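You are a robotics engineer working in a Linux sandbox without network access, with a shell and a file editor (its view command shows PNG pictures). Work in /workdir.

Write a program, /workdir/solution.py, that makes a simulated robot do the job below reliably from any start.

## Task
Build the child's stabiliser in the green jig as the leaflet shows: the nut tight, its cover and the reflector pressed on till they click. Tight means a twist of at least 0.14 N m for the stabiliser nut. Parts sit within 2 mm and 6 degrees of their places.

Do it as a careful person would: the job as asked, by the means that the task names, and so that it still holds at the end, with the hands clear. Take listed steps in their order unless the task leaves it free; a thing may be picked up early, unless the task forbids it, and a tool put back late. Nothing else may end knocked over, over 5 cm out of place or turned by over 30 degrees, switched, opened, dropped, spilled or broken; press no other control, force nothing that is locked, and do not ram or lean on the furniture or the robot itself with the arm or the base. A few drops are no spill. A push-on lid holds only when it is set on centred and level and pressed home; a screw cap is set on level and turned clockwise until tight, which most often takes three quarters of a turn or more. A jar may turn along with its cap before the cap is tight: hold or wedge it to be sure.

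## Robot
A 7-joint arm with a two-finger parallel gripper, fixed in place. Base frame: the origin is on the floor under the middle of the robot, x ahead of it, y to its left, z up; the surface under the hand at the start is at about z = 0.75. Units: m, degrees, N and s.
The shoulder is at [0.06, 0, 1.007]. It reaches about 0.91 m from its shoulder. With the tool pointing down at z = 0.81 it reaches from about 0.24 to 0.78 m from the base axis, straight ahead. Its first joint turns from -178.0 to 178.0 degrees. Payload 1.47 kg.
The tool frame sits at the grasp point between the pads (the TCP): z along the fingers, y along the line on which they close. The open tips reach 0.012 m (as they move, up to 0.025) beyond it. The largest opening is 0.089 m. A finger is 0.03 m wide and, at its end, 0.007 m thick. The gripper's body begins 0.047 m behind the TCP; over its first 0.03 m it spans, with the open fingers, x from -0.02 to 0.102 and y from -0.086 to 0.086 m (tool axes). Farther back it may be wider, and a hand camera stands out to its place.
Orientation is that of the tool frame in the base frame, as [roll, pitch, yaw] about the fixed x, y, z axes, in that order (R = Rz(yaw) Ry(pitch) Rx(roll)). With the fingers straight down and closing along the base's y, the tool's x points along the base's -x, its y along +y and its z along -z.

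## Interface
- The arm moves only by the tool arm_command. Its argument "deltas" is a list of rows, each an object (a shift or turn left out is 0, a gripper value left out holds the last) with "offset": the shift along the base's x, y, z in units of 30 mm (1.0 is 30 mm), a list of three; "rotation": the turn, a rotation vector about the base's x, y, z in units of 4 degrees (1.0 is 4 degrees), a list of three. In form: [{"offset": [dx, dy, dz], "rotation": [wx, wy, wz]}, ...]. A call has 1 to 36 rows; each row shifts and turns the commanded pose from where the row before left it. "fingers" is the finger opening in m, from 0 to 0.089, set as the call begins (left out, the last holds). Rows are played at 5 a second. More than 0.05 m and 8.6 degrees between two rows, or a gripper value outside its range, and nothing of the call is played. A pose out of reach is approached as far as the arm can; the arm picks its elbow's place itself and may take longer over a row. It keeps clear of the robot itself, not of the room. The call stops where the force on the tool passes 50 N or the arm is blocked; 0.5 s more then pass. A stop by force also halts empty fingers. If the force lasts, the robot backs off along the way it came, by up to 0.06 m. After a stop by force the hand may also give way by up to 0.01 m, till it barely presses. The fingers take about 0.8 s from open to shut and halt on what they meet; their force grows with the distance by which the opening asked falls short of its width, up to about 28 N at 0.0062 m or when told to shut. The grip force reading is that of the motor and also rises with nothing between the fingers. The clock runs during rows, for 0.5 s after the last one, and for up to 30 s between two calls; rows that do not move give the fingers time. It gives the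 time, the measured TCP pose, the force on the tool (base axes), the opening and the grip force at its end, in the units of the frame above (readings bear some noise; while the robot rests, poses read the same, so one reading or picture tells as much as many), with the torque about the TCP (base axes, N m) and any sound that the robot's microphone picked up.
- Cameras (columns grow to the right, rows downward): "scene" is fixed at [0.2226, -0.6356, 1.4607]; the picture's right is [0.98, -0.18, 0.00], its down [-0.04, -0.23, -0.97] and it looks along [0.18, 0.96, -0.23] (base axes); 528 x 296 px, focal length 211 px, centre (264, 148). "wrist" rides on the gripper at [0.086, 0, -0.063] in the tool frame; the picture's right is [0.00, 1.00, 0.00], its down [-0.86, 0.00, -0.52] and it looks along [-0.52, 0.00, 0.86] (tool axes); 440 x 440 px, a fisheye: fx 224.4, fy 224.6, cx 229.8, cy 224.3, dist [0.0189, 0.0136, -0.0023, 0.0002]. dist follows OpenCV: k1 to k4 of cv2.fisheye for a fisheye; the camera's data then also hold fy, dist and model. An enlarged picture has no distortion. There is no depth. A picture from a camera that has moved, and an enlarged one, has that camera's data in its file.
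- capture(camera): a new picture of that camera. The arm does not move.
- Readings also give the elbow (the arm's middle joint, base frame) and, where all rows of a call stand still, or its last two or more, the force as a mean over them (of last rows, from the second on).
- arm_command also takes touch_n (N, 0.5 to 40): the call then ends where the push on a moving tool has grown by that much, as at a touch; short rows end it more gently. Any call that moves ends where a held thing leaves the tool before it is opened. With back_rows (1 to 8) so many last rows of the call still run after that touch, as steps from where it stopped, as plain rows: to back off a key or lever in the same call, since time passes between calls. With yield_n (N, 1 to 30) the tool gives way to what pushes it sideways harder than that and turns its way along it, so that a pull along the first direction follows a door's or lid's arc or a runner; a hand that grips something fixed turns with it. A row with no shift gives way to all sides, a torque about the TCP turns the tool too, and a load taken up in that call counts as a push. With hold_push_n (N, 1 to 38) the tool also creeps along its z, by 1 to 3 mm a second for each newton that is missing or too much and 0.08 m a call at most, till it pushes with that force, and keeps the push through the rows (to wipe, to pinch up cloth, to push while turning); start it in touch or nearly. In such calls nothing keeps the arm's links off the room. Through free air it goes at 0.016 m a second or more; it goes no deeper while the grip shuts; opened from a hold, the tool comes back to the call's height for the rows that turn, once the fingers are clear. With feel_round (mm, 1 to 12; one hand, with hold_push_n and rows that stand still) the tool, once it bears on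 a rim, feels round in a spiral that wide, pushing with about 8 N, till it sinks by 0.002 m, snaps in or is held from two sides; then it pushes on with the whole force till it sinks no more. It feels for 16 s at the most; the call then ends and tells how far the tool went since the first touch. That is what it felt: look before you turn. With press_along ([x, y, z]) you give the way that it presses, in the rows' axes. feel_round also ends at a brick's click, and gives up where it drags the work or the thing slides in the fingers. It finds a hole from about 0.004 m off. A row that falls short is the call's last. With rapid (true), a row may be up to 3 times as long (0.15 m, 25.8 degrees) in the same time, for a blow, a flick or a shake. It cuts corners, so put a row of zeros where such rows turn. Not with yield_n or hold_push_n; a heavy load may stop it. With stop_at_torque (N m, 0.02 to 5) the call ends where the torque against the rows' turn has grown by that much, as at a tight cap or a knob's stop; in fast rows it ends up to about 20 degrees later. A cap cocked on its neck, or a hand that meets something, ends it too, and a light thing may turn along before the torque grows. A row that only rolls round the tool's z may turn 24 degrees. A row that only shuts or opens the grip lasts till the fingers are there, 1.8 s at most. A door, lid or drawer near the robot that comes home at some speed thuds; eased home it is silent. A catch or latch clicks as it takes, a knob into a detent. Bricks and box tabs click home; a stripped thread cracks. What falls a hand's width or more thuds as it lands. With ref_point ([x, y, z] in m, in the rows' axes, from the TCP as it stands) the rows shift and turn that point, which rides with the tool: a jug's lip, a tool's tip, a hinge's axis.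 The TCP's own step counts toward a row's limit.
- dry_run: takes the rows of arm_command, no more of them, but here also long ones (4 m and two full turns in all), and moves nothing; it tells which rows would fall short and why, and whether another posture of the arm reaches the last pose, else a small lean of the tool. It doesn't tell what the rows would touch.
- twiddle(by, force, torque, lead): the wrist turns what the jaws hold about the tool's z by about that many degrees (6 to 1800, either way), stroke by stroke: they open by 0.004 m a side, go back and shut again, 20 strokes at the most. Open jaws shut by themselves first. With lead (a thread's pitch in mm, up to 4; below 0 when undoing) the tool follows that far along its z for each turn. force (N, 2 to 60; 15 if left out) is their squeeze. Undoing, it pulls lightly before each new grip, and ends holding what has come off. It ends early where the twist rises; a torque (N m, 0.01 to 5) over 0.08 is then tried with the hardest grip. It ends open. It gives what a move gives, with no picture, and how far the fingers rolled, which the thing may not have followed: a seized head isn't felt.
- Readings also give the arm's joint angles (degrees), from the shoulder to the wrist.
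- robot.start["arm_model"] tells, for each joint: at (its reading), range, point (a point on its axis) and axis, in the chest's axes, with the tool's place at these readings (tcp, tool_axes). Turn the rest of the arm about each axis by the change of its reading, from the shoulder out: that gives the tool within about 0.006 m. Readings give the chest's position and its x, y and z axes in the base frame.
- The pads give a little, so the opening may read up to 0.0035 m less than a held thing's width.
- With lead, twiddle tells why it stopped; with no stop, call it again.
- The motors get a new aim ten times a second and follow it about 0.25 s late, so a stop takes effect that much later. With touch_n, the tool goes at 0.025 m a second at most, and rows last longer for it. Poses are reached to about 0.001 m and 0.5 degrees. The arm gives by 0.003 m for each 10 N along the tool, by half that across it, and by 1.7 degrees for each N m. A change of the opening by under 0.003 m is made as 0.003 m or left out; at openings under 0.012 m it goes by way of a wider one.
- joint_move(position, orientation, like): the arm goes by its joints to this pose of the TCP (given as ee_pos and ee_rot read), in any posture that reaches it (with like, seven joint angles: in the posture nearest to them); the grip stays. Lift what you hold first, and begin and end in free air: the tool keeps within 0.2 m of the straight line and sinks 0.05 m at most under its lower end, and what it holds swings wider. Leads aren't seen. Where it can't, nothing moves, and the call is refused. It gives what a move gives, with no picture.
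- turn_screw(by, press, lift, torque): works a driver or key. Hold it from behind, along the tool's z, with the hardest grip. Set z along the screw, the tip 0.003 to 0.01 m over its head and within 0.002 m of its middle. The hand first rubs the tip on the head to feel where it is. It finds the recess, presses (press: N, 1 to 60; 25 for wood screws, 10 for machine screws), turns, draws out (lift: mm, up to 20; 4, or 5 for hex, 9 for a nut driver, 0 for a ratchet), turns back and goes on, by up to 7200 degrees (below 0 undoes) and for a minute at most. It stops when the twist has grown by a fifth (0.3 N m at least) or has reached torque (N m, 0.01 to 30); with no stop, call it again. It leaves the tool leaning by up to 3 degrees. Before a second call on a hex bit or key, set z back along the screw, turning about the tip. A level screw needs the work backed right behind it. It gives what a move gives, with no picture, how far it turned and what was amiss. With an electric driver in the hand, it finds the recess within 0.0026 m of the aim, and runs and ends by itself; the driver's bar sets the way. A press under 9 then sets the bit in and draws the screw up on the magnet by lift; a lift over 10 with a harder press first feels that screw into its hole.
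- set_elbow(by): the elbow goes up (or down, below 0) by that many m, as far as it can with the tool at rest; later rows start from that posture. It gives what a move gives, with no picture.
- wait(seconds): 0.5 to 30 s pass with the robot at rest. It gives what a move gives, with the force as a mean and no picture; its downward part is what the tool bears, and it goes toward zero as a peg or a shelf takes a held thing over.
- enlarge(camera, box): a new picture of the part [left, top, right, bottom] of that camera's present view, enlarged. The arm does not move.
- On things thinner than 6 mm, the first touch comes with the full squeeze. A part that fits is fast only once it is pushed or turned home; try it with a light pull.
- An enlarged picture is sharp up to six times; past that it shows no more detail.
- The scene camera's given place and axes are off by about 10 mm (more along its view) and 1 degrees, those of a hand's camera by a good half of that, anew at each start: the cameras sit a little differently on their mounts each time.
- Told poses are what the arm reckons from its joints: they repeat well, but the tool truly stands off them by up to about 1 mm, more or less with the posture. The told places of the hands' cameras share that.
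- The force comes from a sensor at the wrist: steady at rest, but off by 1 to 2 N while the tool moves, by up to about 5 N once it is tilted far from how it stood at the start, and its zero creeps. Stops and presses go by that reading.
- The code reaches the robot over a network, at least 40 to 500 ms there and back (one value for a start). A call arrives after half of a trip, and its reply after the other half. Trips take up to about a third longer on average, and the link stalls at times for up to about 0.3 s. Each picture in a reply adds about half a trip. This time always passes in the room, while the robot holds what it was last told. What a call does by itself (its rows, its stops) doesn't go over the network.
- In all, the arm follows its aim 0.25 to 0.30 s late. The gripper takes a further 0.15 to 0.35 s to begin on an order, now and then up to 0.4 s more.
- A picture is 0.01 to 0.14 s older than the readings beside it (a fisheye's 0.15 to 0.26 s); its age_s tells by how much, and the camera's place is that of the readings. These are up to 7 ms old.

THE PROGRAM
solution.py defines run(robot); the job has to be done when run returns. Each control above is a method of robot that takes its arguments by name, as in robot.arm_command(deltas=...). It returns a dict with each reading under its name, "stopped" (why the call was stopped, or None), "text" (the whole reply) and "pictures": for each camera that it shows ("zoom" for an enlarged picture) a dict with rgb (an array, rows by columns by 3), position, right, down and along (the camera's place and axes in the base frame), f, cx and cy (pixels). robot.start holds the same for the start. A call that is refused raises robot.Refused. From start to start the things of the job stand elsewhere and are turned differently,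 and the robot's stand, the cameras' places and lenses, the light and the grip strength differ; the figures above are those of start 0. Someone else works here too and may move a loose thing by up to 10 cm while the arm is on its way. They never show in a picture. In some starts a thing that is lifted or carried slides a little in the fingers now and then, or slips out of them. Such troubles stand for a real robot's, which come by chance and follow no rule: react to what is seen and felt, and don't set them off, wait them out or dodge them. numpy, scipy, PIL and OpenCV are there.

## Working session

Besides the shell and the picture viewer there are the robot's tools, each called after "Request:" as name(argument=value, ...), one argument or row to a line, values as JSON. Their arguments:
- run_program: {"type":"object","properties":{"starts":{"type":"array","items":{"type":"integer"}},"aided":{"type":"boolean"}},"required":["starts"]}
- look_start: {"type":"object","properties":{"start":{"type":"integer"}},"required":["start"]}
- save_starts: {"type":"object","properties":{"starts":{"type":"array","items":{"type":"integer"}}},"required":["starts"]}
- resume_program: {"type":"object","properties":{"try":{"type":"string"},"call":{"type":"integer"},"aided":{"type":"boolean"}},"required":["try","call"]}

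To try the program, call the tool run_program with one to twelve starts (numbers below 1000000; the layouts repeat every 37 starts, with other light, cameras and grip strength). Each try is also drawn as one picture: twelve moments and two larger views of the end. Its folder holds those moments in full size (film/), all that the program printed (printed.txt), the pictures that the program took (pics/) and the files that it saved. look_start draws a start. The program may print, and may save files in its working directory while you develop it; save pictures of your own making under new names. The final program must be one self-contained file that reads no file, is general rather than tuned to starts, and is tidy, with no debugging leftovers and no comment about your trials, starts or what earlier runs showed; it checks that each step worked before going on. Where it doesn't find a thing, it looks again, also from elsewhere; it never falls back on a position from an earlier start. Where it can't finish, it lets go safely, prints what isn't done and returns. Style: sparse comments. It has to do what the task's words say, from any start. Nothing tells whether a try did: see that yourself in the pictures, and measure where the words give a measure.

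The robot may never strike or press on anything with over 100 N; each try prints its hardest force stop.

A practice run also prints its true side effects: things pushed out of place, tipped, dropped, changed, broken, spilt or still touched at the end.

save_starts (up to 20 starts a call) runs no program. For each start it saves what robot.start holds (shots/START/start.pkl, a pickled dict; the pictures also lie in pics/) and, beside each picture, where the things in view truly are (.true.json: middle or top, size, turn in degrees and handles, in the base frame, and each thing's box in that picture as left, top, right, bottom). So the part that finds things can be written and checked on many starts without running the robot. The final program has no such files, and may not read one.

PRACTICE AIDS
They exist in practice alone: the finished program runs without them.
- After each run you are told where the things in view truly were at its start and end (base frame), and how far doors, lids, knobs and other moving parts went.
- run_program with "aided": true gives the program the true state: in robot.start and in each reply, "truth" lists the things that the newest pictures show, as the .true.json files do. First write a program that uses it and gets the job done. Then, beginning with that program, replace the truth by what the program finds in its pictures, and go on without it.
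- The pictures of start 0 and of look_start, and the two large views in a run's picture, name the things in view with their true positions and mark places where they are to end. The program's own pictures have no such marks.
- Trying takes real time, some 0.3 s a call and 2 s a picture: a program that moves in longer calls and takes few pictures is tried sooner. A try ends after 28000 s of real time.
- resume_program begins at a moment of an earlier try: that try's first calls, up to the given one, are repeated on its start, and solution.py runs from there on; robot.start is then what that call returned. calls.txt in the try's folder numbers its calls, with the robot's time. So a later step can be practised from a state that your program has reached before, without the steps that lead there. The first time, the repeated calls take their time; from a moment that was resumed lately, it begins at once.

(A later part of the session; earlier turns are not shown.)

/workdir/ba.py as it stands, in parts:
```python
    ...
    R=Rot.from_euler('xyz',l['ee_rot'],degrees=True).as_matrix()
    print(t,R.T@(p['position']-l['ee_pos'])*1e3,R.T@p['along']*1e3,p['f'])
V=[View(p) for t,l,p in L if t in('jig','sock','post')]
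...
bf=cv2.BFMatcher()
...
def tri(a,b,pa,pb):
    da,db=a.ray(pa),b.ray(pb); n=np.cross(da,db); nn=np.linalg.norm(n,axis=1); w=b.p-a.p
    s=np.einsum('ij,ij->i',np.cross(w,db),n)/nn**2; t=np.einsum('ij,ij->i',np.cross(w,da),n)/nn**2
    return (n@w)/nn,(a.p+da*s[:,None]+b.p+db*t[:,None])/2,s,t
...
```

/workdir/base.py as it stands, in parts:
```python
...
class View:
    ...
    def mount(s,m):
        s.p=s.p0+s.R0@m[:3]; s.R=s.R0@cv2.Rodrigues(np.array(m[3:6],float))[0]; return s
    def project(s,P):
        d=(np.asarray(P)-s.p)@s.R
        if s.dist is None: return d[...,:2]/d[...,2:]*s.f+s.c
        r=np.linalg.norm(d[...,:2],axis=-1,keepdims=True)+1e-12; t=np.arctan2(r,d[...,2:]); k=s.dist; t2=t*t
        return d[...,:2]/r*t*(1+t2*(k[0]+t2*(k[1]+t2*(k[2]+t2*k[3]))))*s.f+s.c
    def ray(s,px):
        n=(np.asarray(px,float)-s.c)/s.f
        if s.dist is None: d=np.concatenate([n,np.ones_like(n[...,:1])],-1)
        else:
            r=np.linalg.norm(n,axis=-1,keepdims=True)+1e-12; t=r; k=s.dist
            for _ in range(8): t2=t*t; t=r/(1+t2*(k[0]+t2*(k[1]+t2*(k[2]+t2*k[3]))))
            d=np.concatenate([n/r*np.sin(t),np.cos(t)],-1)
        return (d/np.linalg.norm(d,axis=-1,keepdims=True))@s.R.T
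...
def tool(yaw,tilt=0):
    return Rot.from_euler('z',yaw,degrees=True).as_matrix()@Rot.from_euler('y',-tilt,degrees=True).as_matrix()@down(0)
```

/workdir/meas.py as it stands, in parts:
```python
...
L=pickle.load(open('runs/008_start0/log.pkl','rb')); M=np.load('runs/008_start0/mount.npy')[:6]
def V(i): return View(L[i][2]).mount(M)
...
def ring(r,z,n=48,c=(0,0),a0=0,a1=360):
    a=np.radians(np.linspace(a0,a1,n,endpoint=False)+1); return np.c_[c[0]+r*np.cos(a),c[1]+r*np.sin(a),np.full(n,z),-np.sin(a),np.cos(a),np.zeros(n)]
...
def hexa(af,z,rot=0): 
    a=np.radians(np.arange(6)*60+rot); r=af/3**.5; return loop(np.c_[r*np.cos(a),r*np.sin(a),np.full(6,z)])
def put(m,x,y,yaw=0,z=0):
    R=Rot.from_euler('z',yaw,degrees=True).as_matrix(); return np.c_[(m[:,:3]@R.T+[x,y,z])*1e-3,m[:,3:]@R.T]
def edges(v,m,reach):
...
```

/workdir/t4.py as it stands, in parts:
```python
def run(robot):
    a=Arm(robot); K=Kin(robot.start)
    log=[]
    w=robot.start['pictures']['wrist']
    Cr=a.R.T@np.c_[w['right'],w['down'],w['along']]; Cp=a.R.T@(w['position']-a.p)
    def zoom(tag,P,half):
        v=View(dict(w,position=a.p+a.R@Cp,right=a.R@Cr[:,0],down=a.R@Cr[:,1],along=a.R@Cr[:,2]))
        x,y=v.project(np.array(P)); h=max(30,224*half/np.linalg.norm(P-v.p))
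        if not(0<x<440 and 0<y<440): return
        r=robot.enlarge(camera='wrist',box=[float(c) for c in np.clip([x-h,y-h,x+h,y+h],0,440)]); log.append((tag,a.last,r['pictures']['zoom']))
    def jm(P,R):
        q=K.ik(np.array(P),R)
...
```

View /workdir/pics/a.png

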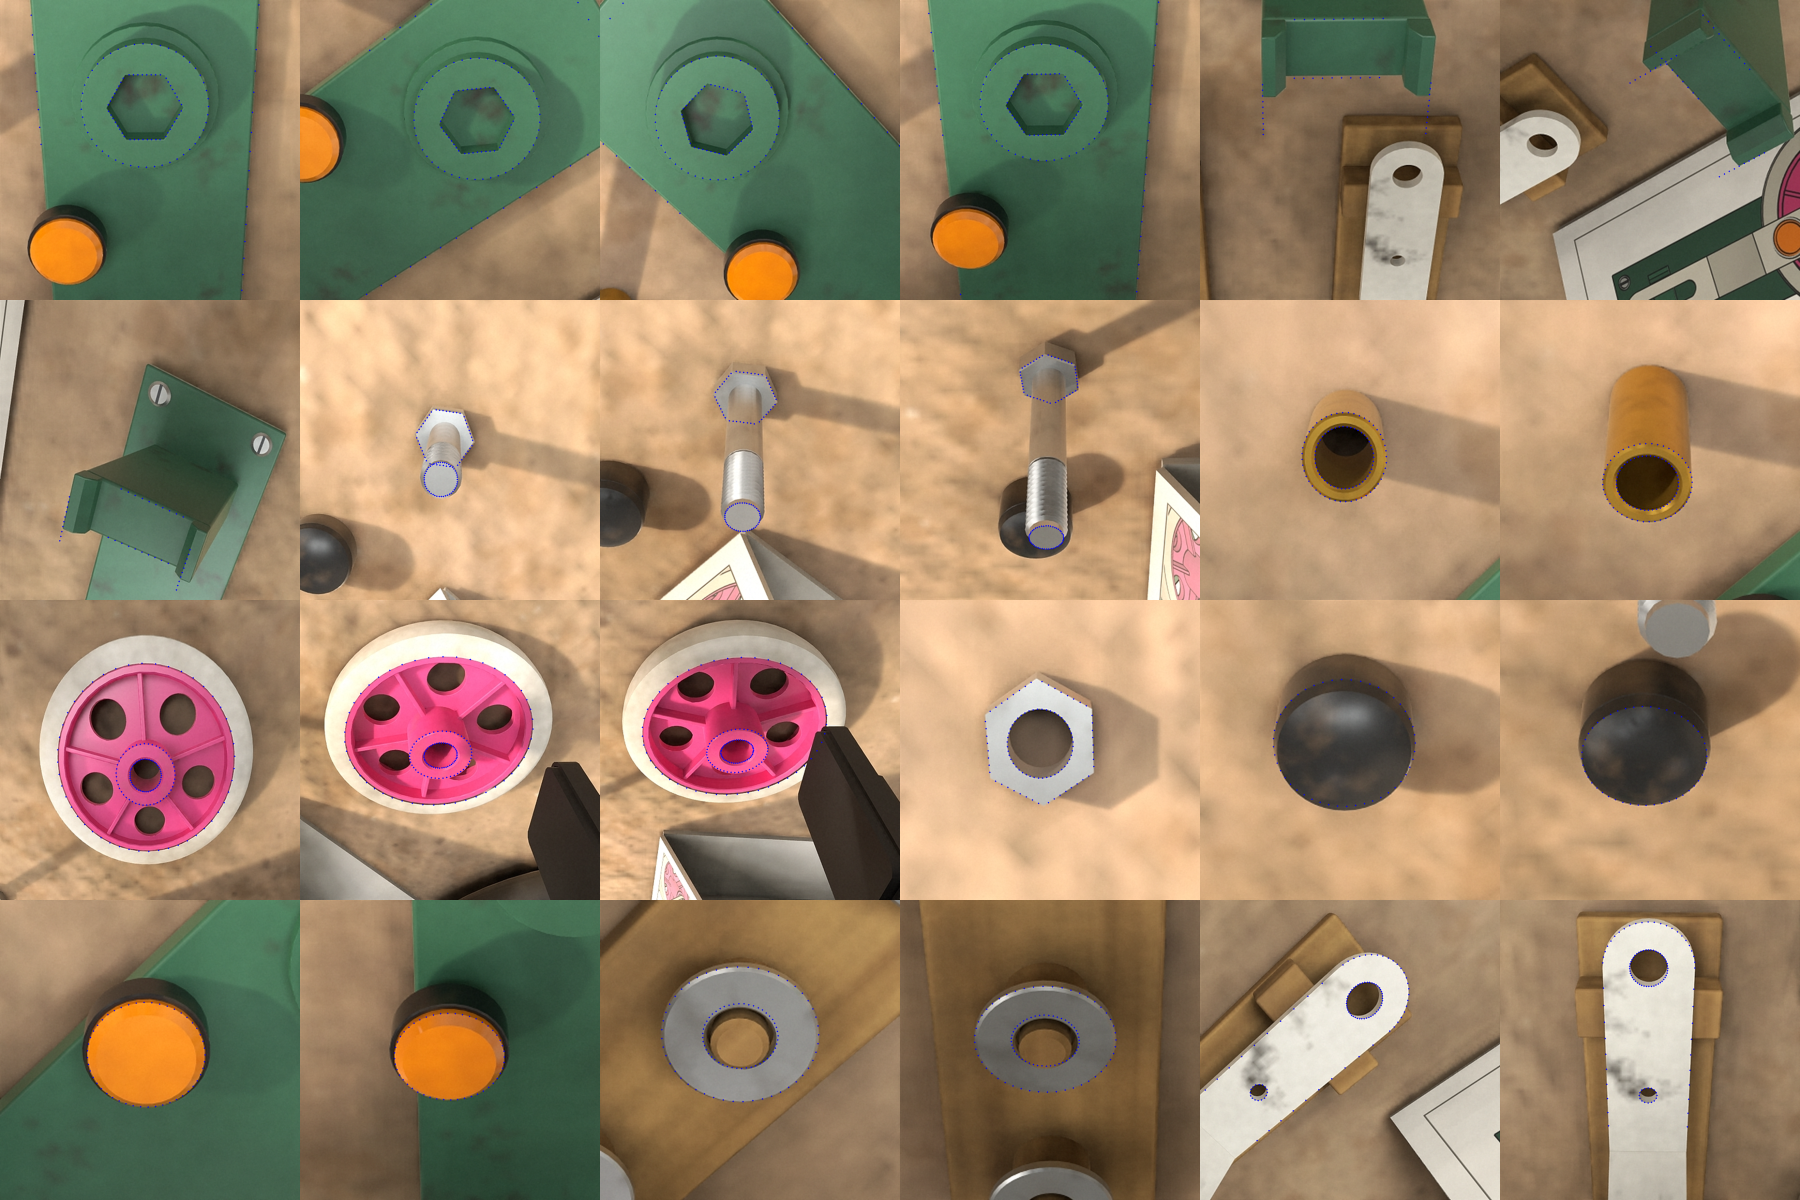

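```bash
cd /workdir; cat > m3.py <<'EOF'
from meas import *
import meas
ids=[1,4,7,10,13,16,19,22,25,29]
Rs=[Rot.from_euler('xyz',l['ee_rot'],degrees=True).as_matrix() for t,l,p in L]
Cp=np.mean([R.T@(p['position']-l['ee_pos']) for R,(t,l,p) in zip(Rs,L)],0); Cr=Rot.from_matrix([R.T@View(p).R0 for R,(t,l,p) in zip(Rs,L)]).mean().as_matrix()
out=[]
for i in ids:
    row=[]
    for mode in (0,1):
        v=View(L[i][2])
        if mode: v.p0=L[i][1]['ee_pos']+Rs[i]@Cp; v.R0=Rs[i]@Cr
        v.mount(M)
        mod=lambda x:put(np.vstack([ring(16.9,768.1),hexa(17.7,768.1,30)]),x[0],x[1],-45)
        x=np.array([459.8,346.6])
        for r in (1.5,.7,.4,.3):
            e=edges(v,mod(x),r); x=least_squares(lambda x:((v.project(mod(x)[:,:3])-e[0])*e[1]).sum(1)*e[2],x,loss='cauchy').x
        row+=list(x-[459.8,346.6])
    out.append(row)
out=np.array(out); print(out.T, out.std(0))
# leaflet plane and post by triangulation
import re
src=open('ba.py').read()
sift=cv2.SIFT_create(); bf=cv2.BFMatcher()
def tri(a,b,pa,pb):
    da,db=a.ray(pa),b.ray(pb); n=np.cross(da,db); nn=np.linalg.norm(n,axis=1); w=b.p-a.p
    s=np.einsum('ij,ij->i',np.cross(w,db),n)/nn**2; t=np.einsum('ij,ij->i',np.cross(w,da),n)/nn**2
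    return (n@w)/nn,(a.p+da*s[:,None]+b.p+db*t[:,None])/2
PP=[]
for i,j in ((0,3),(0,15),(3,18),(24,28),(0,24),(3,28)):
    a,b=V(i),V(j); ka,da=sift.detectAndCompute(a.rgb,None); kb,db=sift.detectAndCompute(b.rgb,None)
    m=[x for x,y in bf.knnMatch(da,db,k=2) if x.distance<.75*y.distance]
    e,P=tri(a,b,np.array([ka[x.queryIdx].pt for x in m]),np.array([kb[x.trainIdx].pt for x in m])); PP.append(P[(abs(e)<5e-4)&(P[:,2]>.775)&(P[:,2]<1.02)])
P=np.vstack(PP)*1e3; a=np.radians(-44); uv=(P[:,:2]-[625,425])@np.array([[np.cos(a),-np.sin(a)],[np.sin(a),np.cos(a)]])
r=least_squares(lambda x:uv[:,1]-x[0]-x[1]*(P[:,2]-750)-x[2]*uv[:,0],[-96,.5,0],loss='cauchy'); print(len(P),r.x,np.degrees(np.arctan(r.x[1])))
def tri1(*obs):
    A=np.zeros((3,3));b=np.zeros(3)
    for i,x,y in obs:
        v=V(i); d=v.ray(np.array([x,y])*440/416.); Q=np.eye(3)-np.outer(d,d); A+=Q; b+=Q@v.p
    P=np.linalg.solve(A,b)*1e3; d=P[:2]-[459.84,346.57]; return np.array([d@[.7071,-.7071],d@[.7071,.7071],P[2]])
print(tri1((27,87,133),(31,200,82),(35,88,316)), tri1((27,118,104),(31,246,78),(35,125,305)), tri1((27,321,132),(31,333,228),(35,245,385)),tri1((27,283,104),(31,315,190),(35,250,365)))
EOF
python3 m3.py
```

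```text
[[-0.    0.19 -0.08  0.04  0.11  0.03 -0.16  0.07 -0.18  0.08]
 [ 0.08 -0.09  0.08  0.09 -0.15 -0.1  -0.2  -0.02  0.09 -0.27]
 [-0.08 -0.22 -0.14 -0.12 -0.29  0.09  0.09  0.01  0.21 -0.23]
 [-0.47  0.04 -0.17 -0.12 -0.15 -0.12 -0.6  -0.17 -0.12 -0.44]] [0.11 0.12 0.16 0.19]
319 [-99.4    0.58   0.  ] 30.05210156572825
[134.7   -9.73 865.08] [134.71  -5.86 853.88] [129.82  -0.11 872.26] [131.61  -1.42 862.96]
```

```bash
mkdir -p /workdir/src; cd /workdir/src; cat > a_core.py <<'EOF'
"""Builds the child's stabiliser in the green jig. Lengths are in mm, angles in degrees."""
from collections import namedtuple
from itertools import product

import cv2
import numpy as np
from scipy.optimize import least_squares
from scipy.spatial.transform import Rotation

UP = np.array([0.0, 0.0, 1.0])
OPEN = 88.0


class Trouble(Exception):
    """A step did not work."""


# ---------------------------------------------------------------- geometry

def vec(*xs):
    return np.array(xs, float)


def norm(v):
    return np.linalg.norm(v, axis=-1)


def wrap(angle, period=360.0):
    return (angle + period / 2) % period - period / 2


def bearing(v):
    return np.degrees(np.arctan2(v[1], v[0]))


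def turn(*rotvec):
    return cv2.Rodrigues(np.radians(vec(*rotvec)))[0]


def turn_of(R):
    return np.degrees(Rotation.from_matrix(R).as_rotvec())


class Frame:
    def __init__(self, p, R=np.eye(3)):
        self.p, self.R = np.array(p, float), R

    def __call__(self, *local):
        return np.asarray(local[0] if len(local) == 1 else local, float) @ self.R.T + self.p

    def __mul__(self, other):
        return Frame(self(other.p), self.R @ other.R)

    def local(self, points):
        return (points - self.p) @ self.R

    def inverse(self):
        return Frame(-self.p @ self.R, self.R.T)

    def moved(self, shift):
        return Frame(self.p + shift, self.R)

    @property
    def yaw(self):
        return bearing(self.R[:, 0])

    @property
    def lean(self):
        return np.degrees(np.arccos(np.clip(self.R[2, 2], -1, 1)))


def upright(p, yaw=0.0):
    return Frame(p, turn(0, 0, yaw))


def tool_frame(p, yaw, tilt=0.0):
    """Fingers down with the camera towards yaw; a tilt swings the camera over the fingertips."""
    return Frame(p, turn(0, 0, yaw) @ turn(0, -tilt, 0) @ np.diag([1.0, -1.0, -1.0]))


def tool_angles(tool):
    yaw = wrap(bearing(tool.R[:, 1]) + 90)
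    return yaw, np.degrees(np.arctan2(tool.R[2, 0], -tool.R[2, 2]))


class Box:
    def __init__(self, x, y, z, frame=Frame((0, 0, 0))):
        self.span, self.frame = np.sort(vec(x, y, z)), frame

    def at(self, frame):
        return Box(*self.span, frame * self.frame)

    def distance(self, points):
        out = np.abs(self.frame.local(points) - self.span.mean(1)) - np.ptp(self.span, axis=1) / 2
        return norm(np.maximum(out, 0)) + np.minimum(out.max(-1), 0)

    def hides(self, eye, points, margin=0.0):
        eye = self.frame.local(eye)
        way = self.frame.local(points) - eye + 1e-9
        a, b = (self.span[:, 0] - margin - eye) / way, (self.span[:, 1] + margin - eye) / way
        return np.maximum(np.minimum(a, b).max(-1), 0) < np.minimum(np.maximum(a, b).min(-1), 1)

    def skin(self, step=6.0):
        axes = [np.linspace(lo, hi, int((hi - lo) / step) + 2) for lo, hi in self.span]
        grid = np.stack(np.meshgrid(*axes), -1).reshape(-1, 3)
        return self.frame(grid[((grid == self.span[:, 0]) | (grid == self.span[:, 1])).any(1)])


def drum(radius, low, high):
    """Points on the wall and top of an upright cylinder."""
    rims = [(radius, z) for z in np.linspace(low, high, int((high - low) / 6) + 2)]
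    rims += [(r, high) for r in np.arange(0.1, radius, 6)]
    return np.vstack([ring(r, z, int(r * 1.5) + 6)[:, :3] for r, z in rims])


# Outlines are rows of a point and its tangent.
def ring(radius, z, n=48, start=0.0, end=360.0, x=0.0):
    a = np.radians(start + (np.arange(n) + 0.5) * (end - start) / n)
    return np.c_[x + radius * np.cos(a), radius * np.sin(a), np.full(n, z), -np.sin(a), np.cos(a), np.zeros(n)]


def line(a, b, n=10):
    a, b = vec(*a), vec(*b)
    return np.c_[a + np.linspace(0.1, 0.9, n)[:, None] * (b - a), np.tile((b - a) / norm(b - a), (n, 1))]


def hexagon(flats, z):
    corners = ring(flats / 3 ** 0.5, z, 6)[:, :3]
    return np.vstack([line(corners[k - 1], corners[k], 8) for k in range(6)])


def facing(outline, eye):
    """Which points of an anticlockwise outline lie on a wall that the eye sees."""
    return (np.cross(outline[:, 3:], UP) * (eye - outline[:, :3])).sum(1) > 0


def near_side(outline, eye):
    return outline[facing(outline, eye)]


def far_side(outline, eye):
    return outline[~facing(outline, eye)]


def flanks(radius, low, high, eye, n=12):
    """The two side lines of an upright cylinder."""
    away = np.hypot(eye[0], eye[1])
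    if away < radius + 25:
        return np.zeros((0, 6))
    angles = np.radians(bearing(eye)) + vec(-1, 1) * np.arccos(radius / away)
    feet = radius * np.c_[np.cos(angles), np.sin(angles)]
    return np.vstack([line((*f, low), (*f, high), n) for f in feet])


# ---------------------------------------------------------------- the arm

def tip_depth(gap):
    """How far the fingertips reach beyond the tool's origin."""
    return np.sqrt(55.0 ** 2 - (gap / 2 - 9.0) ** 2) - 30.0


def hand_boxes(gap):
    tip, inner = tip_depth(gap), gap / 2
    boxes = [Box((-26, 26), (-53, 53), (-95, -47)), Box((-39, 39), (-53, 53), (-160, -95)),
             Box((-62, -30), (-18, 18), (-130, -78)), Box((-48, 48), (-62, 62), (-300, -160))]
    for s in (-1, 1):
        boxes += [Box((-15.5, 15.5), (s * inner, s * (inner + 8)), (tip - 16, tip)),
                  Box((-16, 16), (s * inner, s * (inner + 15)), (tip - 44, tip - 16)),
                  Box((-17, 17), (s * inner, s * (inner + 32)), (-50, tip - 44)),
                  Box((-9, 9), (s * inner, s * (61 + gap * 0.29)), (-85, -38))]
    return boxes


CAMERA_BOXES = [Box((66, 108), (-15, 15), (-88, -46)), Box((30, 90), (-7, 7), (-125, -70))]


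class Arm:
    def __init__(self, robot):
        self.robot = robot
        self.read(robot.start)
        model = robot.start["arm_model"]
        chest = vec(*robot.start["chest position"]) * 1000
        self.zero, self.limits = vec(*model["at"]), np.array(model["range"])
        self.pivots = np.array(model["point"]) * 1000 + chest
        self.axes = np.array(model["axis"]) / norm(np.array(model["axis"]))[:, None]
        self.home = Frame(vec(*model["tcp"]) * 1000 + chest, self.tool.R)
        self.shoulder = self.pivots[0]

    def read(self, reply):
        self.reply = reply
        self.tool = Frame(vec(*reply["ee_pos"]) * 1000, Rotation.from_euler("xyz", reply["ee_rot"], degrees=True).as_matrix())
        self.gap = reply["finger_gap"] * 1000
        self.force = vec(*reply["wrist_force"])
        self.joints = vec(*reply["joint angles"])
        return reply

    def forward(self, joints):
        chain, pivots, axes = Frame((0, 0, 0)), [], []
        for pivot, axis, angle in zip(self.pivots, self.axes, joints - self.zero):
            pivots.append(chain(pivot))
            axes.append(chain.R @ axis)
            R = turn(*axis * angle)
            chain = chain * Frame(pivot - R @ pivot, R)
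        return chain * self.home, np.array(pivots), np.array(axes)

    def wrist_roll(self, tool):
        return wrap(bearing(tool.p - self.shoulder) - tool_angles(tool)[0])

    def wrist_point(self, tool):
        flange = tool(0, 0, -247)
        out = flange - self.shoulder
        out -= tool.R[:, 2] * (out @ tool.R[:, 2])
        return flange - 76 * out / norm(out)

    def reaches(self, tool):
        return 215 < norm(self.wrist_point(tool) - self.shoulder) < 641 and abs(self.wrist_roll(tool)) < 158

    def posture(self, tool):
        """Joint angles for the pose with the elbow up."""
        joints = vec(bearing(tool.p - self.shoulder), 20, 0, 90, 0, 70, self.wrist_roll(tool))
        for _ in range(40):
            now, pivots, axes = self.forward(joints)
            miss = np.r_[tool.p - now.p, 300 * np.radians(turn_of(tool.R @ now.R.T))]
            J = np.r_[np.cross(axes, now.p - pivots).T, 300 * axes.T]
            step = np.degrees(J.T @ np.linalg.solve(J @ J.T + 100 * np.eye(6), miss))
            joints = np.clip(joints + step * min(1, 20 / (np.abs(step).max() + 1e-9)), *self.limits.T)
        return joints

    def swing_to(self, tool):
        angles = Rotation.from_matrix(tool.R).as_euler("xyz", degrees=True)
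        self.read(self.robot.joint_move(position=(tool.p / 1000).tolist(), orientation=angles.tolist(),
                                        like=self.posture(tool).tolist()))

    def between(self, a, b, step, angle=8.0):
        """Poses from a to b that turn the way round the wrist allows."""
        (yaw_a, tilt_a), (yaw_b, tilt_b) = tool_angles(a), tool_angles(b)
        sweep = wrap(bearing(b.p - self.shoulder) - bearing(a.p - self.shoulder)) - self.wrist_roll(b) + self.wrist_roll(a)
        n = int(max(norm(b.p - a.p) / step, np.hypot(sweep, tilt_b - tilt_a) / angle)) + 1
        return [tool_frame(a.p + (b.p - a.p) * k / n, yaw_a + sweep * k / n, tilt_a + (tilt_b - tilt_a) * k / n)
                for k in range(1, n + 1)]

    def play(self, steps, **options):
        """Runs steps of shift and turn; tells whether they all ran."""
        rows = [{"offset": (shift / 30).tolist(), "rotation": (spin / 4).tolist()} for shift, spin in steps]
        for k in range(0, len(rows), 36):
            if self.read(self.robot.arm_command(deltas=rows[k:k + 36], **options))["stopped"]:
                return False
        return True

    def follow(self, poses, **options):
        steps = [(b.p - a.p, turn_of(b.R @ a.R.T)) for a, b in zip([self.tool] + poses, poses)]
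        return self.play(steps + still(2), **options)

    def move(self, tool, step=35.0, **options):
        return self.follow(self.between(self.tool, tool, step), **options)

    def shift(self, by, step=20.0, **options):
        n = int(norm(by) / step) + 1
        return self.play([(by / n, np.zeros(3))] * n + still(2), **options)

    def fingers(self, gap):
        rows = 4 + int(abs(gap - self.gap) / 20)
        self.play(still(rows), fingers=min(gap, OPEN) / 1000)

    def rest(self):
        self.read(self.robot.wait(seconds=0.5))


def still(rows):
    return [(np.zeros(3), np.zeros(3))] * rows


EOF
cat > b_view.py <<'EOF'
# ---------------------------------------------------------------- pictures

class View:
    """A picture from the hand camera, whose told place is corrected by the mount error."""

    def __init__(self, picture, tool, gap, error):
        self.rgb = picture["rgb"]
        self.smooth = cv2.GaussianBlur(self.rgb.astype(np.float32), (0, 0), 0.8)
        u, _, v = np.linalg.svd(np.c_[picture["right"], picture["down"], picture["along"]])
        self.told = Frame(vec(*picture["position"]) * 1000, u @ v)
        self.focal = vec(picture["f"], picture.get("fy", picture["f"]))
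        self.centre = vec(picture["cx"], picture["cy"]) - 0.5
        self.dist = picture.get("dist")
        self.tool, self.gap = tool, gap
        self.eye = self.told * error

    def project(self, points, eye=None):
        d = (eye or self.eye).local(points)
        if self.dist is None:
            return d[..., :2] / np.maximum(d[..., 2:], 1e-3) * self.focal + self.centre
        r = norm(d[..., :2])[..., None] + 1e-9
        t = np.arctan2(r, d[..., 2:])
        return d[..., :2] / r * t * np.polyval([*self.dist[::-1], 1], t * t) * self.focal + self.centre

    def sample(self, image, pixels):
        flat = pixels.reshape(-1, pixels.shape[-2], 2).astype(np.float32)
        values = cv2.remap(image, flat, None, cv2.INTER_LINEAR, borderMode=cv2.BORDER_REPLICATE)
        return values.reshape(pixels.shape[:-1] + image.shape[2:])

    def shows(self, points, boxes=(), margin=1.0):
        pixels = self.project(points)
        seen = ((pixels > 3) & (pixels < vec(*self.rgb.shape[1::-1]) - 4)).all(-1)
        if self.dist is not None:
            seen &= norm(pixels - self.centre) < 225
        for box in hand_boxes(self.gap)[4:] + hand_boxes(self.gap)[:1]:
            seen &= ~box.at(self.tool).hides(self.eye.p, points, margin)
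        for box in boxes:
            seen &= ~box.hides(self.eye.p, points)
        return seen

    def scale(self, point):
        """Pixels to the millimetre at this point."""
        return self.focal[0] / (norm(point - self.eye.p) if self.dist is not None else self.eye.local(point)[2])

    def steps_across(self, points, tangents, reach):
        """The picture's colour steps along the outline's normals, out to reach pixels."""
        pixels = self.project(points)
        along = self.project(points + 0.1 * tangents) - pixels
        along /= norm(along)[:, None] + 1e-9
        across = along[:, ::-1] * (1, -1)
        offsets = np.arange(-np.ceil(reach) - 1.5, np.ceil(reach) + 2, 0.5)
        lines = pixels[:, None] + offsets[:, None] * across[:, None]
        colour = sum(self.sample(self.smooth, lines + k * along[:, None]) for k in (-1.5, 0, 1.5)) / 3
        steps = norm(colour[:, 2:] - colour[:, :-2]) * 150 / (colour[:, 1:-1].mean(2) + 60)
        return pixels, across, offsets[1:-1], steps

    def edges(self, points, tangents, reach):
        """The nearest strong edge across each point: its pixel, normal and weight."""
        reach = max(2.0, reach * self.scale(points.mean(0)))
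        pixels, across, offsets, steps = self.steps_across(points, tangents, reach)
        mid = steps[:, 1:-1]
        peak = (mid >= steps[:, 2:]) & (mid >= steps[:, :-2])
        k = np.argmax(peak * np.sqrt(mid) * np.exp(-0.5 * (offsets[1:-1] / reach) ** 2), 1)
        row = np.arange(len(k))
        a, b, c = steps[row, k], steps[row, k + 1], steps[row, k + 2]
        offset = offsets[k + 1] + 0.25 * (a - c) / np.minimum(a - 2 * b + c, -1e-6)
        return pixels + offset[:, None] * across, across, peak[row, k] * np.clip((b - 2) / 6, 0, 1)

    def outline(self, shape, frame, boxes=()):
        edges = shape(frame.local(self.eye.p))
        return edges[self.shows(frame(edges[:, :3]), boxes)]


def search(view, shape, frame, shifts, turns=(0.0,), boxes=()):
    """The shift and turn of the frame, of those given, that lays the shape on the most edges."""
    brightness = view.smooth.mean(2, keepdims=True) + 60
    dx, dy = (cv2.Sobel(view.smooth, cv2.CV_32F, *order) / 8 * 150 / brightness for order in ((1, 0), (0, 1)))
    tensor = cv2.GaussianBlur(np.dstack([(dx * dx).sum(2), (dx * dy).sum(2), (dy * dy).sum(2)]), (0, 0), 1.0)
    best = (-np.inf, frame)
    for angle in turns:
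        turned = frame * upright((0, 0, 0), angle)
        edges = view.outline(shape, turned, boxes)
        if len(edges) < 12:
            continue
        points = turned(edges[:, :3])
        along = view.project(points + 0.1 * edges[:, 3:] @ turned.R.T) - view.project(points)
        u, v = (along / (norm(along)[:, None] + 1e-9)).T
        t = view.sample(tensor, view.project(points + shifts[:, None]))
        across = np.sqrt(np.maximum(t[..., 0] * v * v - 2 * t[..., 1] * u * v + t[..., 2] * u * u, 0))
        lengthwise = np.sqrt(np.maximum(t[..., 0] + t[..., 2] - across ** 2, 0))
        score = np.tanh(np.maximum(across - 1.5 * lengthwise, 0) / 6).mean(1)
        if score.max() > best[0]:
            best = (score.max(), turned.moved(shifts[score.argmax()]))
    return best[1]


def grid_of(reach, step, a=(1, 0, 0), b=(0, 1, 0)):
    line_ = np.arange(-int(reach / step), int(reach / step) + 1) * step
    return np.array([i * vec(*a) + j * vec(*b) for i in line_ for j in line_])


def softened(misses, width):
    return np.sign(misses) * width * np.sqrt(np.log1p((misses / width) ** 2))


def match(view, shape, frame, reach, boxes=()):
    """Pairs the outline with edges; gives a function for their distance in mm, and their weights."""
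    edges = view.outline(shape, frame, boxes)
    if len(edges) < 8:
        return (lambda frame, eye=None: np.zeros(0)), np.zeros(0)
    pixels, across, weight = view.edges(frame(edges[:, :3]), edges[:, 3:] @ frame.R.T, reach)
    scale = view.scale(frame(edges[:, :3].mean(0)))
    return (lambda frame, eye=None: ((view.project(frame(edges[:, :3]), eye) - pixels) * across).sum(1) / scale), weight


def fit(views, shape, frame, slack, reaches=(1.0, 0.5, 0.3), boxes=(), axes=np.eye(3), prior=None):
    """Lays the shape on the pictures' edges. The slack is the doubt in each shift and turn along the
    axes. Gives the frame and the share of the outline that was found."""
    slack, prior = vec(*slack), prior or frame

    def posed(x):
        return Frame(prior.p + axes @ (x[:3] * slack[:3]), turn(*axes @ (x[3:] * slack[3:])) @ prior.R)

    x = np.r_[(frame.p - prior.p) @ axes, turn_of(frame.R @ prior.R.T) @ axes] / np.maximum(slack, 1e-9) * (slack > 0)
    for reach in reaches:
        pairs = [match(view, shape, posed(x), reach, boxes) for view in views]
        x = least_squares(lambda x: np.concatenate(
            [softened(miss(posed(x)), reach / 2) * weight / 0.25 for miss, weight in pairs] + [x]), x, method="lm").x
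    hits = np.concatenate([(np.abs(miss(posed(x))) < max(0.3, 0.8 / view.scale(frame.p))) * weight
                           for view, (miss, weight) in zip(views, pairs)])
    return posed(x), hits.mean() if len(hits) else 0.0


def ramp(x, low, high):
    return np.clip((x - low) / (high - low), 0, 1)


def tints(rgb):
    """Redness, yellowness and brightness on a log scale."""
    r, g, b = np.moveaxis(np.log(rgb.astype(np.float32) + 10), -1, 0)
    return r - g, g - b, (r + g + b) / 3


def ground(centre, yaw, half_x, half_y, step):
    """A level grid of points."""
    x, y = np.meshgrid(np.arange(-half_x, half_x + step / 2, step), np.arange(-half_y, half_y + step / 2, step))
    return upright(centre, yaw)(np.dstack([x, y, 0 * x]))


class Camera:
    def __init__(self, arm):
        self.arm = arm
        self.error = Frame((0, 0, 0))
        self.mounts = []
        self.lens = self.view(arm.robot.start["pictures"]["wrist"])

    def view(self, picture):
        view = View(picture, self.arm.tool, self.arm.gap, self.error)
        self.mounts.append(self.arm.tool.inverse() * view.told)
        return view

    @property
    def mount(self):
        first = self.mounts[:40]
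        R = Rotation.from_matrix([m.R for m in first]).mean().as_matrix()
        return Frame(np.mean([m.p for m in first], 0), R) * self.error

    def wide(self):
        return self.view(self.arm.robot.capture(camera="wrist")["pictures"]["wrist"])

    def close(self, point, radius):
        """An enlarged picture of the ball of this radius round the point."""
        eye = self.arm.tool * self.mount
        half = np.clip(self.lens.focal[0] * np.arctan(radius / norm(point - eye.p)), 32, 130)
        x, y = np.clip(self.lens.project(point, eye), half, vec(*self.lens.rgb.shape[1::-1]) - half)
        box = [float(c) for c in (x - half, y - half, x + half, y + half)]
        return self.view(self.arm.robot.enlarge(camera="wrist", box=box)["pictures"]["zoom"])


EOF
cd ..; cat > j1.py <<'EOF'
exec(open('src/a_core.py').read()+open('src/b_view.py').read())
import pickle,glob
out=[]
for s in (1,2,3,4,6,13,15,16,18,19):
    log,T=pickle.load(open(f'runs/005_start{s}/log.pkl','rb'))
    p,R,r=log[2]; v=View(r['pictures']['wrist'],Frame(p*1e3,R),88,Frame((0,0,0)))
    rr=[t for t in T if t['name']=='reflector rest'][0]; F=upright(vec(*rr['centre'][:2],.75)*1e3,rr['yaw'])
    def col(*P): 
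        t=np.median(np.array(tints(v.sample(v.smooth,v.project(F(np.array(P,float)))[None])[0])),axis=1); return ' '.join(f'{x:5.2f}' for x in t)
    bench=[(u,-150,0) for u in range(-600,-100,20)]; jig=[(u,-110,8) for u in range(-310,-230,8)]; leaf=[(u,-33+3.5,6) for u in range(-470,-90,20)]
    print(s,'bench',col(*bench),'| jig',col(*jig),'| leaf',col(*[(u,-33+142,246) for u in range(-300,-90,20)]),'|',col(*leaf))
EOF
python3 j1.py
```

```text
1 bench  0.15  0.21  5.20 | jig -0.37  0.22  4.83 | leaf  0.00  0.04  5.53 |  0.06  0.12  5.20
2 bench  0.11  0.17  5.02 | jig -0.41  0.17  4.55 | leaf -0.04 -0.00  5.34 |  0.10  0.16  4.78
3 bench  0.20  0.26  4.71 | jig -0.32  0.23  4.44 | leaf  0.01  0.05  5.46 |  0.19  0.24  4.64
4 bench  0.21  0.26  4.85 | jig -0.33  0.26  4.59 | leaf  0.01  0.05  5.56 |  0.10  0.14  5.32
6 bench  0.14  0.24  4.92 | jig -0.36  0.23  4.62 | leaf -0.02  0.02  2.48 |  0.01  0.07  5.33
13 bench  0.18  0.24  4.70 | jig -0.35  0.24  4.31 | leaf  0.03  0.07  5.16 |  0.05  0.10  4.85
15 bench  0.17  0.26  4.86 | jig -0.24  0.18  4.74 | leaf  0.03  0.09  5.38 |  0.06  0.11  5.18
16 bench  0.17  0.21  5.05 | jig -0.34  0.21  4.69 | leaf  0.03  0.04  5.42 |  0.08  0.12  5.13
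18 bench  0.15  0.19  4.72 | jig -0.37  0.18  4.19 | leaf -0.02 -0.02  5.41 |  0.13  0.17  4.65
19 bench  0.22  0.28  5.01 | jig -0.35  0.30  4.64 | leaf  0.04  0.09  5.47 |  0.15  0.20  5.08
```

```bash
cd /workdir/src; cat > c_things.py <<'EOF'
# ---------------------------------------------------------------- the things

# The jig's frame lies on the bench under the socket, with x towards the post.
PLATE = Box((-38, 168), (-30, 30), (0, 8))
POST = Box((127, 143), (-19, 19), (8, 102))
BOSS_TOP = 18.0


def jig_shape(eye):
    corners = [(-38, -30, 7.8), (168, -30, 7.8), (168, 30, 7.8), (-38, 30, 7.8)]
    rim = np.vstack([line(corners[k - 1], corners[k], (14, 44)[k % 2]) for k in range(4)])
    foot = near_side(rim, eye) * (1, 1, 0, 1, 1, 1)
    edges = np.vstack([ring(16.9, BOSS_TOP), hexagon(17.7, BOSS_TOP), far_side(rim, eye), foot])
    return edges[~POST.hides(eye, edges[:, :3], 1.0)]


# The leaflet's frame lies in its sheet, at the middle of the lower edge, with y up the page.
SHEET = Box((-210, 210), (0, 306), (-2, 0))
SHEET_SLOPE = Frame((0, 0, 0), turn(60, 0, 0))


def sheet_shape(eye):
    corners = [(-210, 306, 0), (-210, 0, 0), (210, 0, 0), (210, 306, 0)]
    edges = np.vstack([line(corners[k - 1], corners[k], 40) for k in range(4)])
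    return np.c_[SHEET_SLOPE(edges[:, :3]), edges[:, 3:] @ SHEET_SLOPE.R.T]


def greenness(view):
    red, yellow, _ = tints(view.smooth)
    return ramp(-red, 0.08, 0.2) * ramp(yellow, 0.0, 0.1)


def spot_jig(view, level):
    """The place of a green plate of the jig's size in a wide picture, which way round unknown."""
    points = ground((*view.eye.p[:2], level + 6), 0, 520, 520, 4.0)
    seen = view.shows(points)
    green = view.sample(greenness(view), view.project(points)) * seen
    bare = view.sample(ramp(tints(view.smooth)[0], 0.03, 0.09), view.project(points)) * seen
    best = (0.0, None)
    for yaw in range(0, 180, 4):
        x, y = np.abs(np.moveaxis(ground((0, 0, 0), -yaw, 132, 132, 4.0)[..., :2], -1, 0))
        inside, around = (x < 100) & (y < 27), (x < 122) & (y < 49) & ((x > 108) | (y > 35))
        score = cv2.filter2D(green, -1, inside / inside.sum()) * cv2.filter2D(bare, -1, around / around.sum())
        if score.max() > best[0]:
            middle = points.reshape(-1, 3)[score.argmax()]
            best = (score.max(), upright((*middle[:2], level), yaw))
    return best[1] if best[0] > 0.45 else None


def spot_leaflet(view, near, bench_tint, reach, swing):
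    """The leaflet's place, searched for round the frame given, and how well it fits."""
    red, yellow, light = tints(view.smooth)
    paper = ramp(red + yellow - sum(bench_tint[:2]), -0.12, -0.24) * ramp(red, -0.15, -0.08) * ramp(light - bench_tint[2], -0.5, -0.2)
    edges = sheet_shape(None)
    outward = np.cross(edges[:, 3:], SHEET_SLOPE.R[:, 2])
    best = (0.0, near)
    for step, turn_step in ((10, 3.0), (3, 1.0)):
        centre, shifts = best[1], grid_of(reach, step)
        best = (0.0, centre)
        for angle in np.arange(-swing, swing + 0.1, turn_step):
            frame = centre * upright((0, 0, 0), angle)
            keep = view.shows(frame(edges[:, :3]), margin=4)
            if keep.sum() < 40:
                continue
            inner, outer = (view.sample(paper, view.project(frame(edges[keep, :3] + side * outward[keep])[::2] + shifts[:, None]))
                            for side in (-step - 1, step + 1))
            score = (inner * (1 - outer)).mean(1)
            if score.max() > best[0]:
                best = (score.max(), frame.moved(shifts[score.argmax()]))
        reach, swing = 12, 3
    return fit([view], sheet_shape, best[1], (4, 4, 0, 0, 0, 1.5), (4, 2))[0], best[0]


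EOF
cat > d_site.py <<'EOF'
# ---------------------------------------------------------------- the workplace

class Site:
    """What stands where, and how the hand gets round it."""

    def __init__(self, robot):
        self.arm = Arm(robot)
        self.camera = Camera(self.arm)
        self.level = 750.0
        self.jig = self.leaflet = self.bench_tint = None
        self.loose = []
        self.built = []
        self.clutter = np.zeros((0, 3))

    # -- keeping clear

    def screens(self):
        return [SHEET.at(self.leaflet * SHEET_SLOPE), POST.at(self.jig)]

    def obstacles(self, without=None):
        points = [box.skin() for box in self.screens()]
        points += [self.jig(PLATE.skin(5)), self.jig(drum(20, 8, 13)), self.jig(drum(17, 13, BOSS_TOP)), self.clutter]
        points += [self.leaflet(Box((-210, 210), (160, 196), (0, 2)).skin(10))]
        return np.vstack(points)

    def clearance(self, tool, gap, points, load=()):
        """The least distance from the hand, and what it holds, to the points."""
        points = points[norm(points - tool(0, 0, -120)) < 260]
        local = tool.local(points)
        least = norm(points - self.arm.wrist_point(tool)).min(initial=200) - 65
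        for box in hand_boxes(gap) + CAMERA_BOXES + list(load):
            least = min(least, box.distance(local).min(initial=200))
        return least

    def pulled_in(self, tool):
        inward = (self.arm.shoulder - tool.p) * (1, 1, 0)
        for pull in range(0, 200, 10):
            pose = tool.moved(inward / norm(inward) * pull)
            if self.arm.reaches(pose):
                return pose
        return tool

    def route(self, goal, load=(), without=None):
        """The lowest way to the goal that keeps clear of everything."""
        arm, points = self.arm, self.obstacles(without)
        ends = [arm.tool, goal]
        room = [self.clearance(end, arm.gap, points, load) - 1.5 for end in ends]

        def free(pose):
            need = min([14.0] + [r + 0.2 * norm(pose.p - end.p) for r, end in zip(room, ends)])
            near_end = min(norm(pose.p - end.p) for end in ends) < 25
            return (near_end or arm.reaches(pose)) and self.clearance(pose, arm.gap, points, load) > need

        lowest = min(end.p[2] for end in ends)
        for height, front in product(np.r_[lowest, np.arange(lowest + 15, self.level + 380, 20)], (None, 0, -50)):
            lifted = [self.pulled_in(end.moved(UP * max(0, height - end.p[2]))) for end in ends]
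            stops = list(lifted)
            if front is not None:
                stops[1:1] = [pose.moved(self.jig.R[:, 1] * min(0, front - self.jig.local(pose.p)[1])) for pose in lifted]
            stops = [arm.tool] + stops + [goal]
            legs = [(a, b) for a, b in zip(stops, stops[1:]) if norm(a.p - b.p) + norm(turn_of(a.R @ b.R.T)) > 0.01]
            if all(free(pose) for a, b in legs for pose in arm.between(a, b, 15)):
                return [pose for a, b in legs for pose in arm.between(a, b, 35) + [b]]
        raise Trouble("no free way for the hand")

    def travel(self, goal, load=(), without=None):
        """Goes to the goal; tells whether nothing stopped the hand."""
        return self.arm.follow(self.route(goal, load, without))

    def go(self, goal):
        if not self.travel(goal) or norm(self.arm.tool.p - goal.p) > 8:
            raise Trouble("the hand did not get through")

    def viewpoint(self, point, height, aside=(0, 0, 0)):
        """A pose from which the camera looks down on the point."""
        arm, mount, points = self.arm, self.camera.mount, self.obstacles()
        inward = (arm.shoulder - point) * (1, 1, 0)
        options = []
        for pull, roll, tilt in product(range(0, 281, 35), range(-150, 151, 30), (0, 15, 30)):
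            eye = point + UP * height + aside + inward / norm(inward) * pull
            R = tool_frame(eye, bearing(-inward) - roll, tilt).R
            tool = Frame(eye - R @ mount.p, R)
            sight = tool.R.T @ (point - eye)
            off_best = np.degrees(np.arccos(sight @ turn(0, -16, 0)[:, 2] / norm(sight)))
            if off_best < 32 and arm.reaches(tool):
                options.append((pull + 3 * off_best + 0.3 * abs(arm.wrist_roll(tool) - arm.wrist_roll(arm.tool)), len(options), eye, tool))
        for _, _, eye, tool in sorted(options):
            if not self.screens()[0].hides(eye, point) and self.clearance(tool, arm.gap, points) > 20:
                return tool
        return None

    # -- finding the jig

    def find_jig(self):
        arm, camera = self.arm, self.camera
        arm.shift(UP * max(5, self.level + 370 - arm.tool.p[2]), fingers=OPEN / 1000)
        first = np.clip(bearing(arm.tool.p - arm.shoulder), -60, 60)
        headings = sorted(np.arange(-100, 101, 40), key=lambda h: abs(h - first))
        for heading in [first] + headings:
            self.swing_over(upright(arm.shoulder, heading)(420, 0, 0))
            plate = spot_jig(camera.wide(), self.level)
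            if plate is None:
                continue
            self.swing_over(plate.p)
            wide = camera.wide()
            plate = spot_jig(wide, self.level)
            if plate is None:
                continue
            view = camera.close(plate.p, 125)
            ways = [search(view, jig_shape, plate * upright((-65 * side, 0, 0), 90 - 90 * side), grid_of(12, 1), range(-4, 5))
                    for side in (1, -1)]
            post = POST.skin()
            green = [wide.sample(greenness(wide), wide.project(way(post))).mean() for way in ways]
            self.jig = fit([view], jig_shape, ways[int(np.argmax(green))], (3, 3, 5, 0, 0, 2), (2, 1))[0]
            if max(green) > 0.7:
                self.read_bench(wide)
                self.find_leaflet(wide)
                return
        raise Trouble("the jig was not found")

    def swing_over(self, point):
        out = point - self.arm.shoulder
        spot = upright((*self.arm.shoulder[:2], self.level + 360), bearing(out))(np.clip(np.hypot(*out[:2]) - 60, 340, 520), 0, 0)
        self.arm.swing_to(tool_frame(spot, bearing(out), 20))
        self.arm.rest()

    def read_bench(self, view):
        strip = ground(self.jig(0, -60, 0), self.jig.yaw, 180, 25, 5)
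        self.bench_tint = np.median(np.array(tints(view.sample(view.smooth, view.project(strip))))[:, view.shows(strip)], axis=1)

    def find_leaflet(self, view):
        self.leaflet, score = spot_leaflet(view, self.leaflet or self.jig * upright((60, 120, 0)), self.bench_tint, 130, 27)
        if score < 0.3:
            raise Trouble("the leaflet was not found")

    def calibrate(self):
        """Finds the jig's place and the camera's mount error together, from views all round."""
        views, points = [], self.obstacles()
        stations = [(60, 10, (30, -50, 210), 125), (120, 0, (0, -30, 160), 70), (180, 28, (10, 0, 170), 70),
                    (180, 0, (0, 0, 135), 60), (180, -18, (20, -10, 200), 125), (235, 0, (0, -10, 140), 60),
                    (-50, 0, (-20, -30, 170), 70), (0, 20, (-40, -30, 170), 70)]
        poses = [(tool_frame(self.jig(place), self.jig.yaw + yaw, tilt), radius) for yaw, tilt, place, radius in stations]
        for tool, radius in sorted(poses, key=lambda pose: self.arm.wrist_roll(pose[0])):
            if self.arm.reaches(tool) and self.clearance(tool, OPEN, points) > 25:
                self.go(tool)
                views.append(self.camera.close(self.jig(radius - 55, 0, 12), radius))
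        if len(views) < 4:
            raise Trouble("too few views of the jig")
        seen = []
        for view in views:
            way = search(view, jig_shape, self.jig, grid_of(20, 0.8), (-2, -1, 0, 1, 2))
            seen.append(fit([view], jig_shape, way, (3, 3, 6, 1, 1, 2), (2.5, 1.2, 0.6))[0])

        def unpack(x):
            return (self.jig.moved(x[:3]) * upright((0, 0, 0), x[3]), Frame(x[4:7], turn(*x[7:])))

        x = np.zeros(10)
        for reach in (1.0, 0.6, 0.4, 0.3):
            pairs = [match(view, jig_shape, way, reach) for view, way in zip(views, seen)]

            def misses(x):
                jig, error = unpack(x)
                return np.concatenate([softened(miss(jig, view.told * error), reach) * weight
                                       for view, (miss, weight) in zip(views, pairs)] + [x[4:7] / 20, x[7:] / 3])

            x = least_squares(misses, x, method="lm").x
            jig, error = unpack(x)
            for view in views:
                view.eye = view.told * error
            seen = [fit([view], jig_shape, jig, (0.4, 0.4, 0.4, 0, 0, 0), (0.6,))[0] for view in views]
        self.jig, self.camera.error, self.level = jig, error, jig.p[2]
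        self.leaflet = self.leaflet.moved(UP * (self.level - self.leaflet.p[2]))
        if np.median([norm(way.p - jig.p) for way in seen]) > 0.8:
            raise Trouble("the views of the jig do not agree")
        return views, seen


EOF
cat > ../t5.py <<'EOF'
import pickle,time
def run(robot):
    np.set_printoptions(precision=2,suppress=True,linewidth=170)
    s=Site(robot); t=time.process_time()
    s.find_jig(); j0=s.jig
    views,seen=s.calibrate()
    print('jig',s.jig.p,round(s.jig.yaw,2),'was',j0.p-s.jig.p,'err',s.camera.error.p,turn_of(s.camera.error.R),'agree',np.array([norm(w.p-s.jig.p) for w in seen]))
    V=[];truth={}
    old=robot.capture
    for u,v in ((-380,60),(-250,20),(-110,-10),(30,-30),(170,-30),(300,-10),(380,130)):
        P=s.jig(u,v,0); tool=s.viewpoint(P,330)
        s.go(tool)
        w=s.camera.wide()
        if u==30: s.find_leaflet(w)
        V.append((w,s.camera.close(P,175)))
        for x in robot.capture(camera='wrist').get('truth',[]): truth[(x['name'],round(x['centre'][0],2),round(x['centre'][1],2))]=x
    lf=[x for x in truth.values() if 'leaflet' in x['name']]
    print('leaf',s.jig.local(s.leaflet.p),round(wrap(s.leaflet.yaw-s.jig.yaw),1),[(s.leaflet.local(vec(*x['centre'])*1e3),x['yaw']) for x in lf],'cpu',round(time.process_time()-t,1),'t',s.arm.reply['time'])
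    d=lambda v:dict(rgb=v.rgb,told=(v.told.p,v.told.R),eye=(v.eye.p,v.eye.R),tool=(v.tool.p,v.tool.R),gap=v.gap,focal=v.focal,centre=v.centre,dist=v.dist)
    pickle.dump(dict(views=[(d(a),d(b)) for a,b in V],cal=[d(v) for v in views],jig=(s.jig.p,s.jig.R),leaflet=(s.leaflet.p,s.leaflet.R),tint=s.bench_tint,truth=list(truth.values())),open('log.pkl','wb'))
EOF
cd ..; cat src/[a-d]_*.py t5.py > solution.py
```

```text
(no output)
```

Request:
run_program(
  starts=[0],
  aided=true,
)

```text
start 0: the program ran to its end; ended at 59 s after 52 calls; force stops 0; side effects: none; picture: runs/009_start0/film.png
truly, at the start (base frame, m): stabiliser axle bolt middle [0.354, 0.504, 0.782], turned -68.0 degrees; brass wheel bush middle [0.424, 0.278, 0.767], turned -174.0 degrees; pink stabiliser wheel middle [0.371, 0.655, 0.766], turned -114.0 degrees; white stabiliser leg middle [0.699, 0.15, 0.79], turned -46.0 degrees; stabiliser nut middle [0.267, 0.482, 0.754], turned 152.0 degrees; black nut cover middle [0.393, 0.458, 0.759], turned -144.0 degrees; round orange reflector middle [0.473, 0.3, 0.765], turned 63.0 degrees; stabiliser leaflet middle [0.625, 0.425, 0.883], turned -44.0 degrees
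truly, at the end (base frame, m): stabiliser axle bolt middle [0.354, 0.504, 0.782], turned -68.0 degrees; stabiliser washer middle [0.576, 0.135, 0.771], turned -44.0 degrees; brass wheel bush middle [0.424, 0.278, 0.767], turned -174.0 degrees; pink stabiliser wheel middle [0.371, 0.655, 0.766], turned -114.0 degrees; stabiliser washer middle [0.608, 0.104, 0.771], turned -44.0 degrees; white stabiliser leg middle [0.699, 0.15, 0.79], turned -46.0 degrees; stabiliser washer middle [0.64, 0.072, 0.771], turned -44.0 degrees; black nut cover middle [0.393, 0.458, 0.759], turned -144.0 degrees; round orange reflector middle [0.473, 0.3, 0.765], turned 63.0 degrees; reflector rest middle [0.778, 0.184, 0.756], turned -45.0 degrees; leg rest middle [0.695, 0.154, 0.778], turned -46.0 degrees; hand brush middle [0.884, 0.106, 0.789], turned 50.0 degrees; washer peg board middle [0.608, 0.104, 0.762], turned -44.0 degrees; stabiliser leaflet middle [0.625, 0.425, 0.883], turned -44.0 degrees; dried mud crumb middle [1.081, 0.196, 0.753], turned 100.0 degrees; dried mud crumb middle [1.097, 0.216, 0.753], turned 113.0 degrees
jig [459.98 346.66 749.48] -44.99 was [ 2.23 -0.26  4.5 ] err [3.36 3.09 3.97] [ 0.18 -0.65  0.38] agree [0.17 0.24 0.23 0.21 1.14 0.2  0.34 0.37]
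leaf [60.85 76.73  0.  ] 0.5 [(array([  1.28,  95.34, 133.52]), -44.0)] cpu 7.1 t 58.5
```

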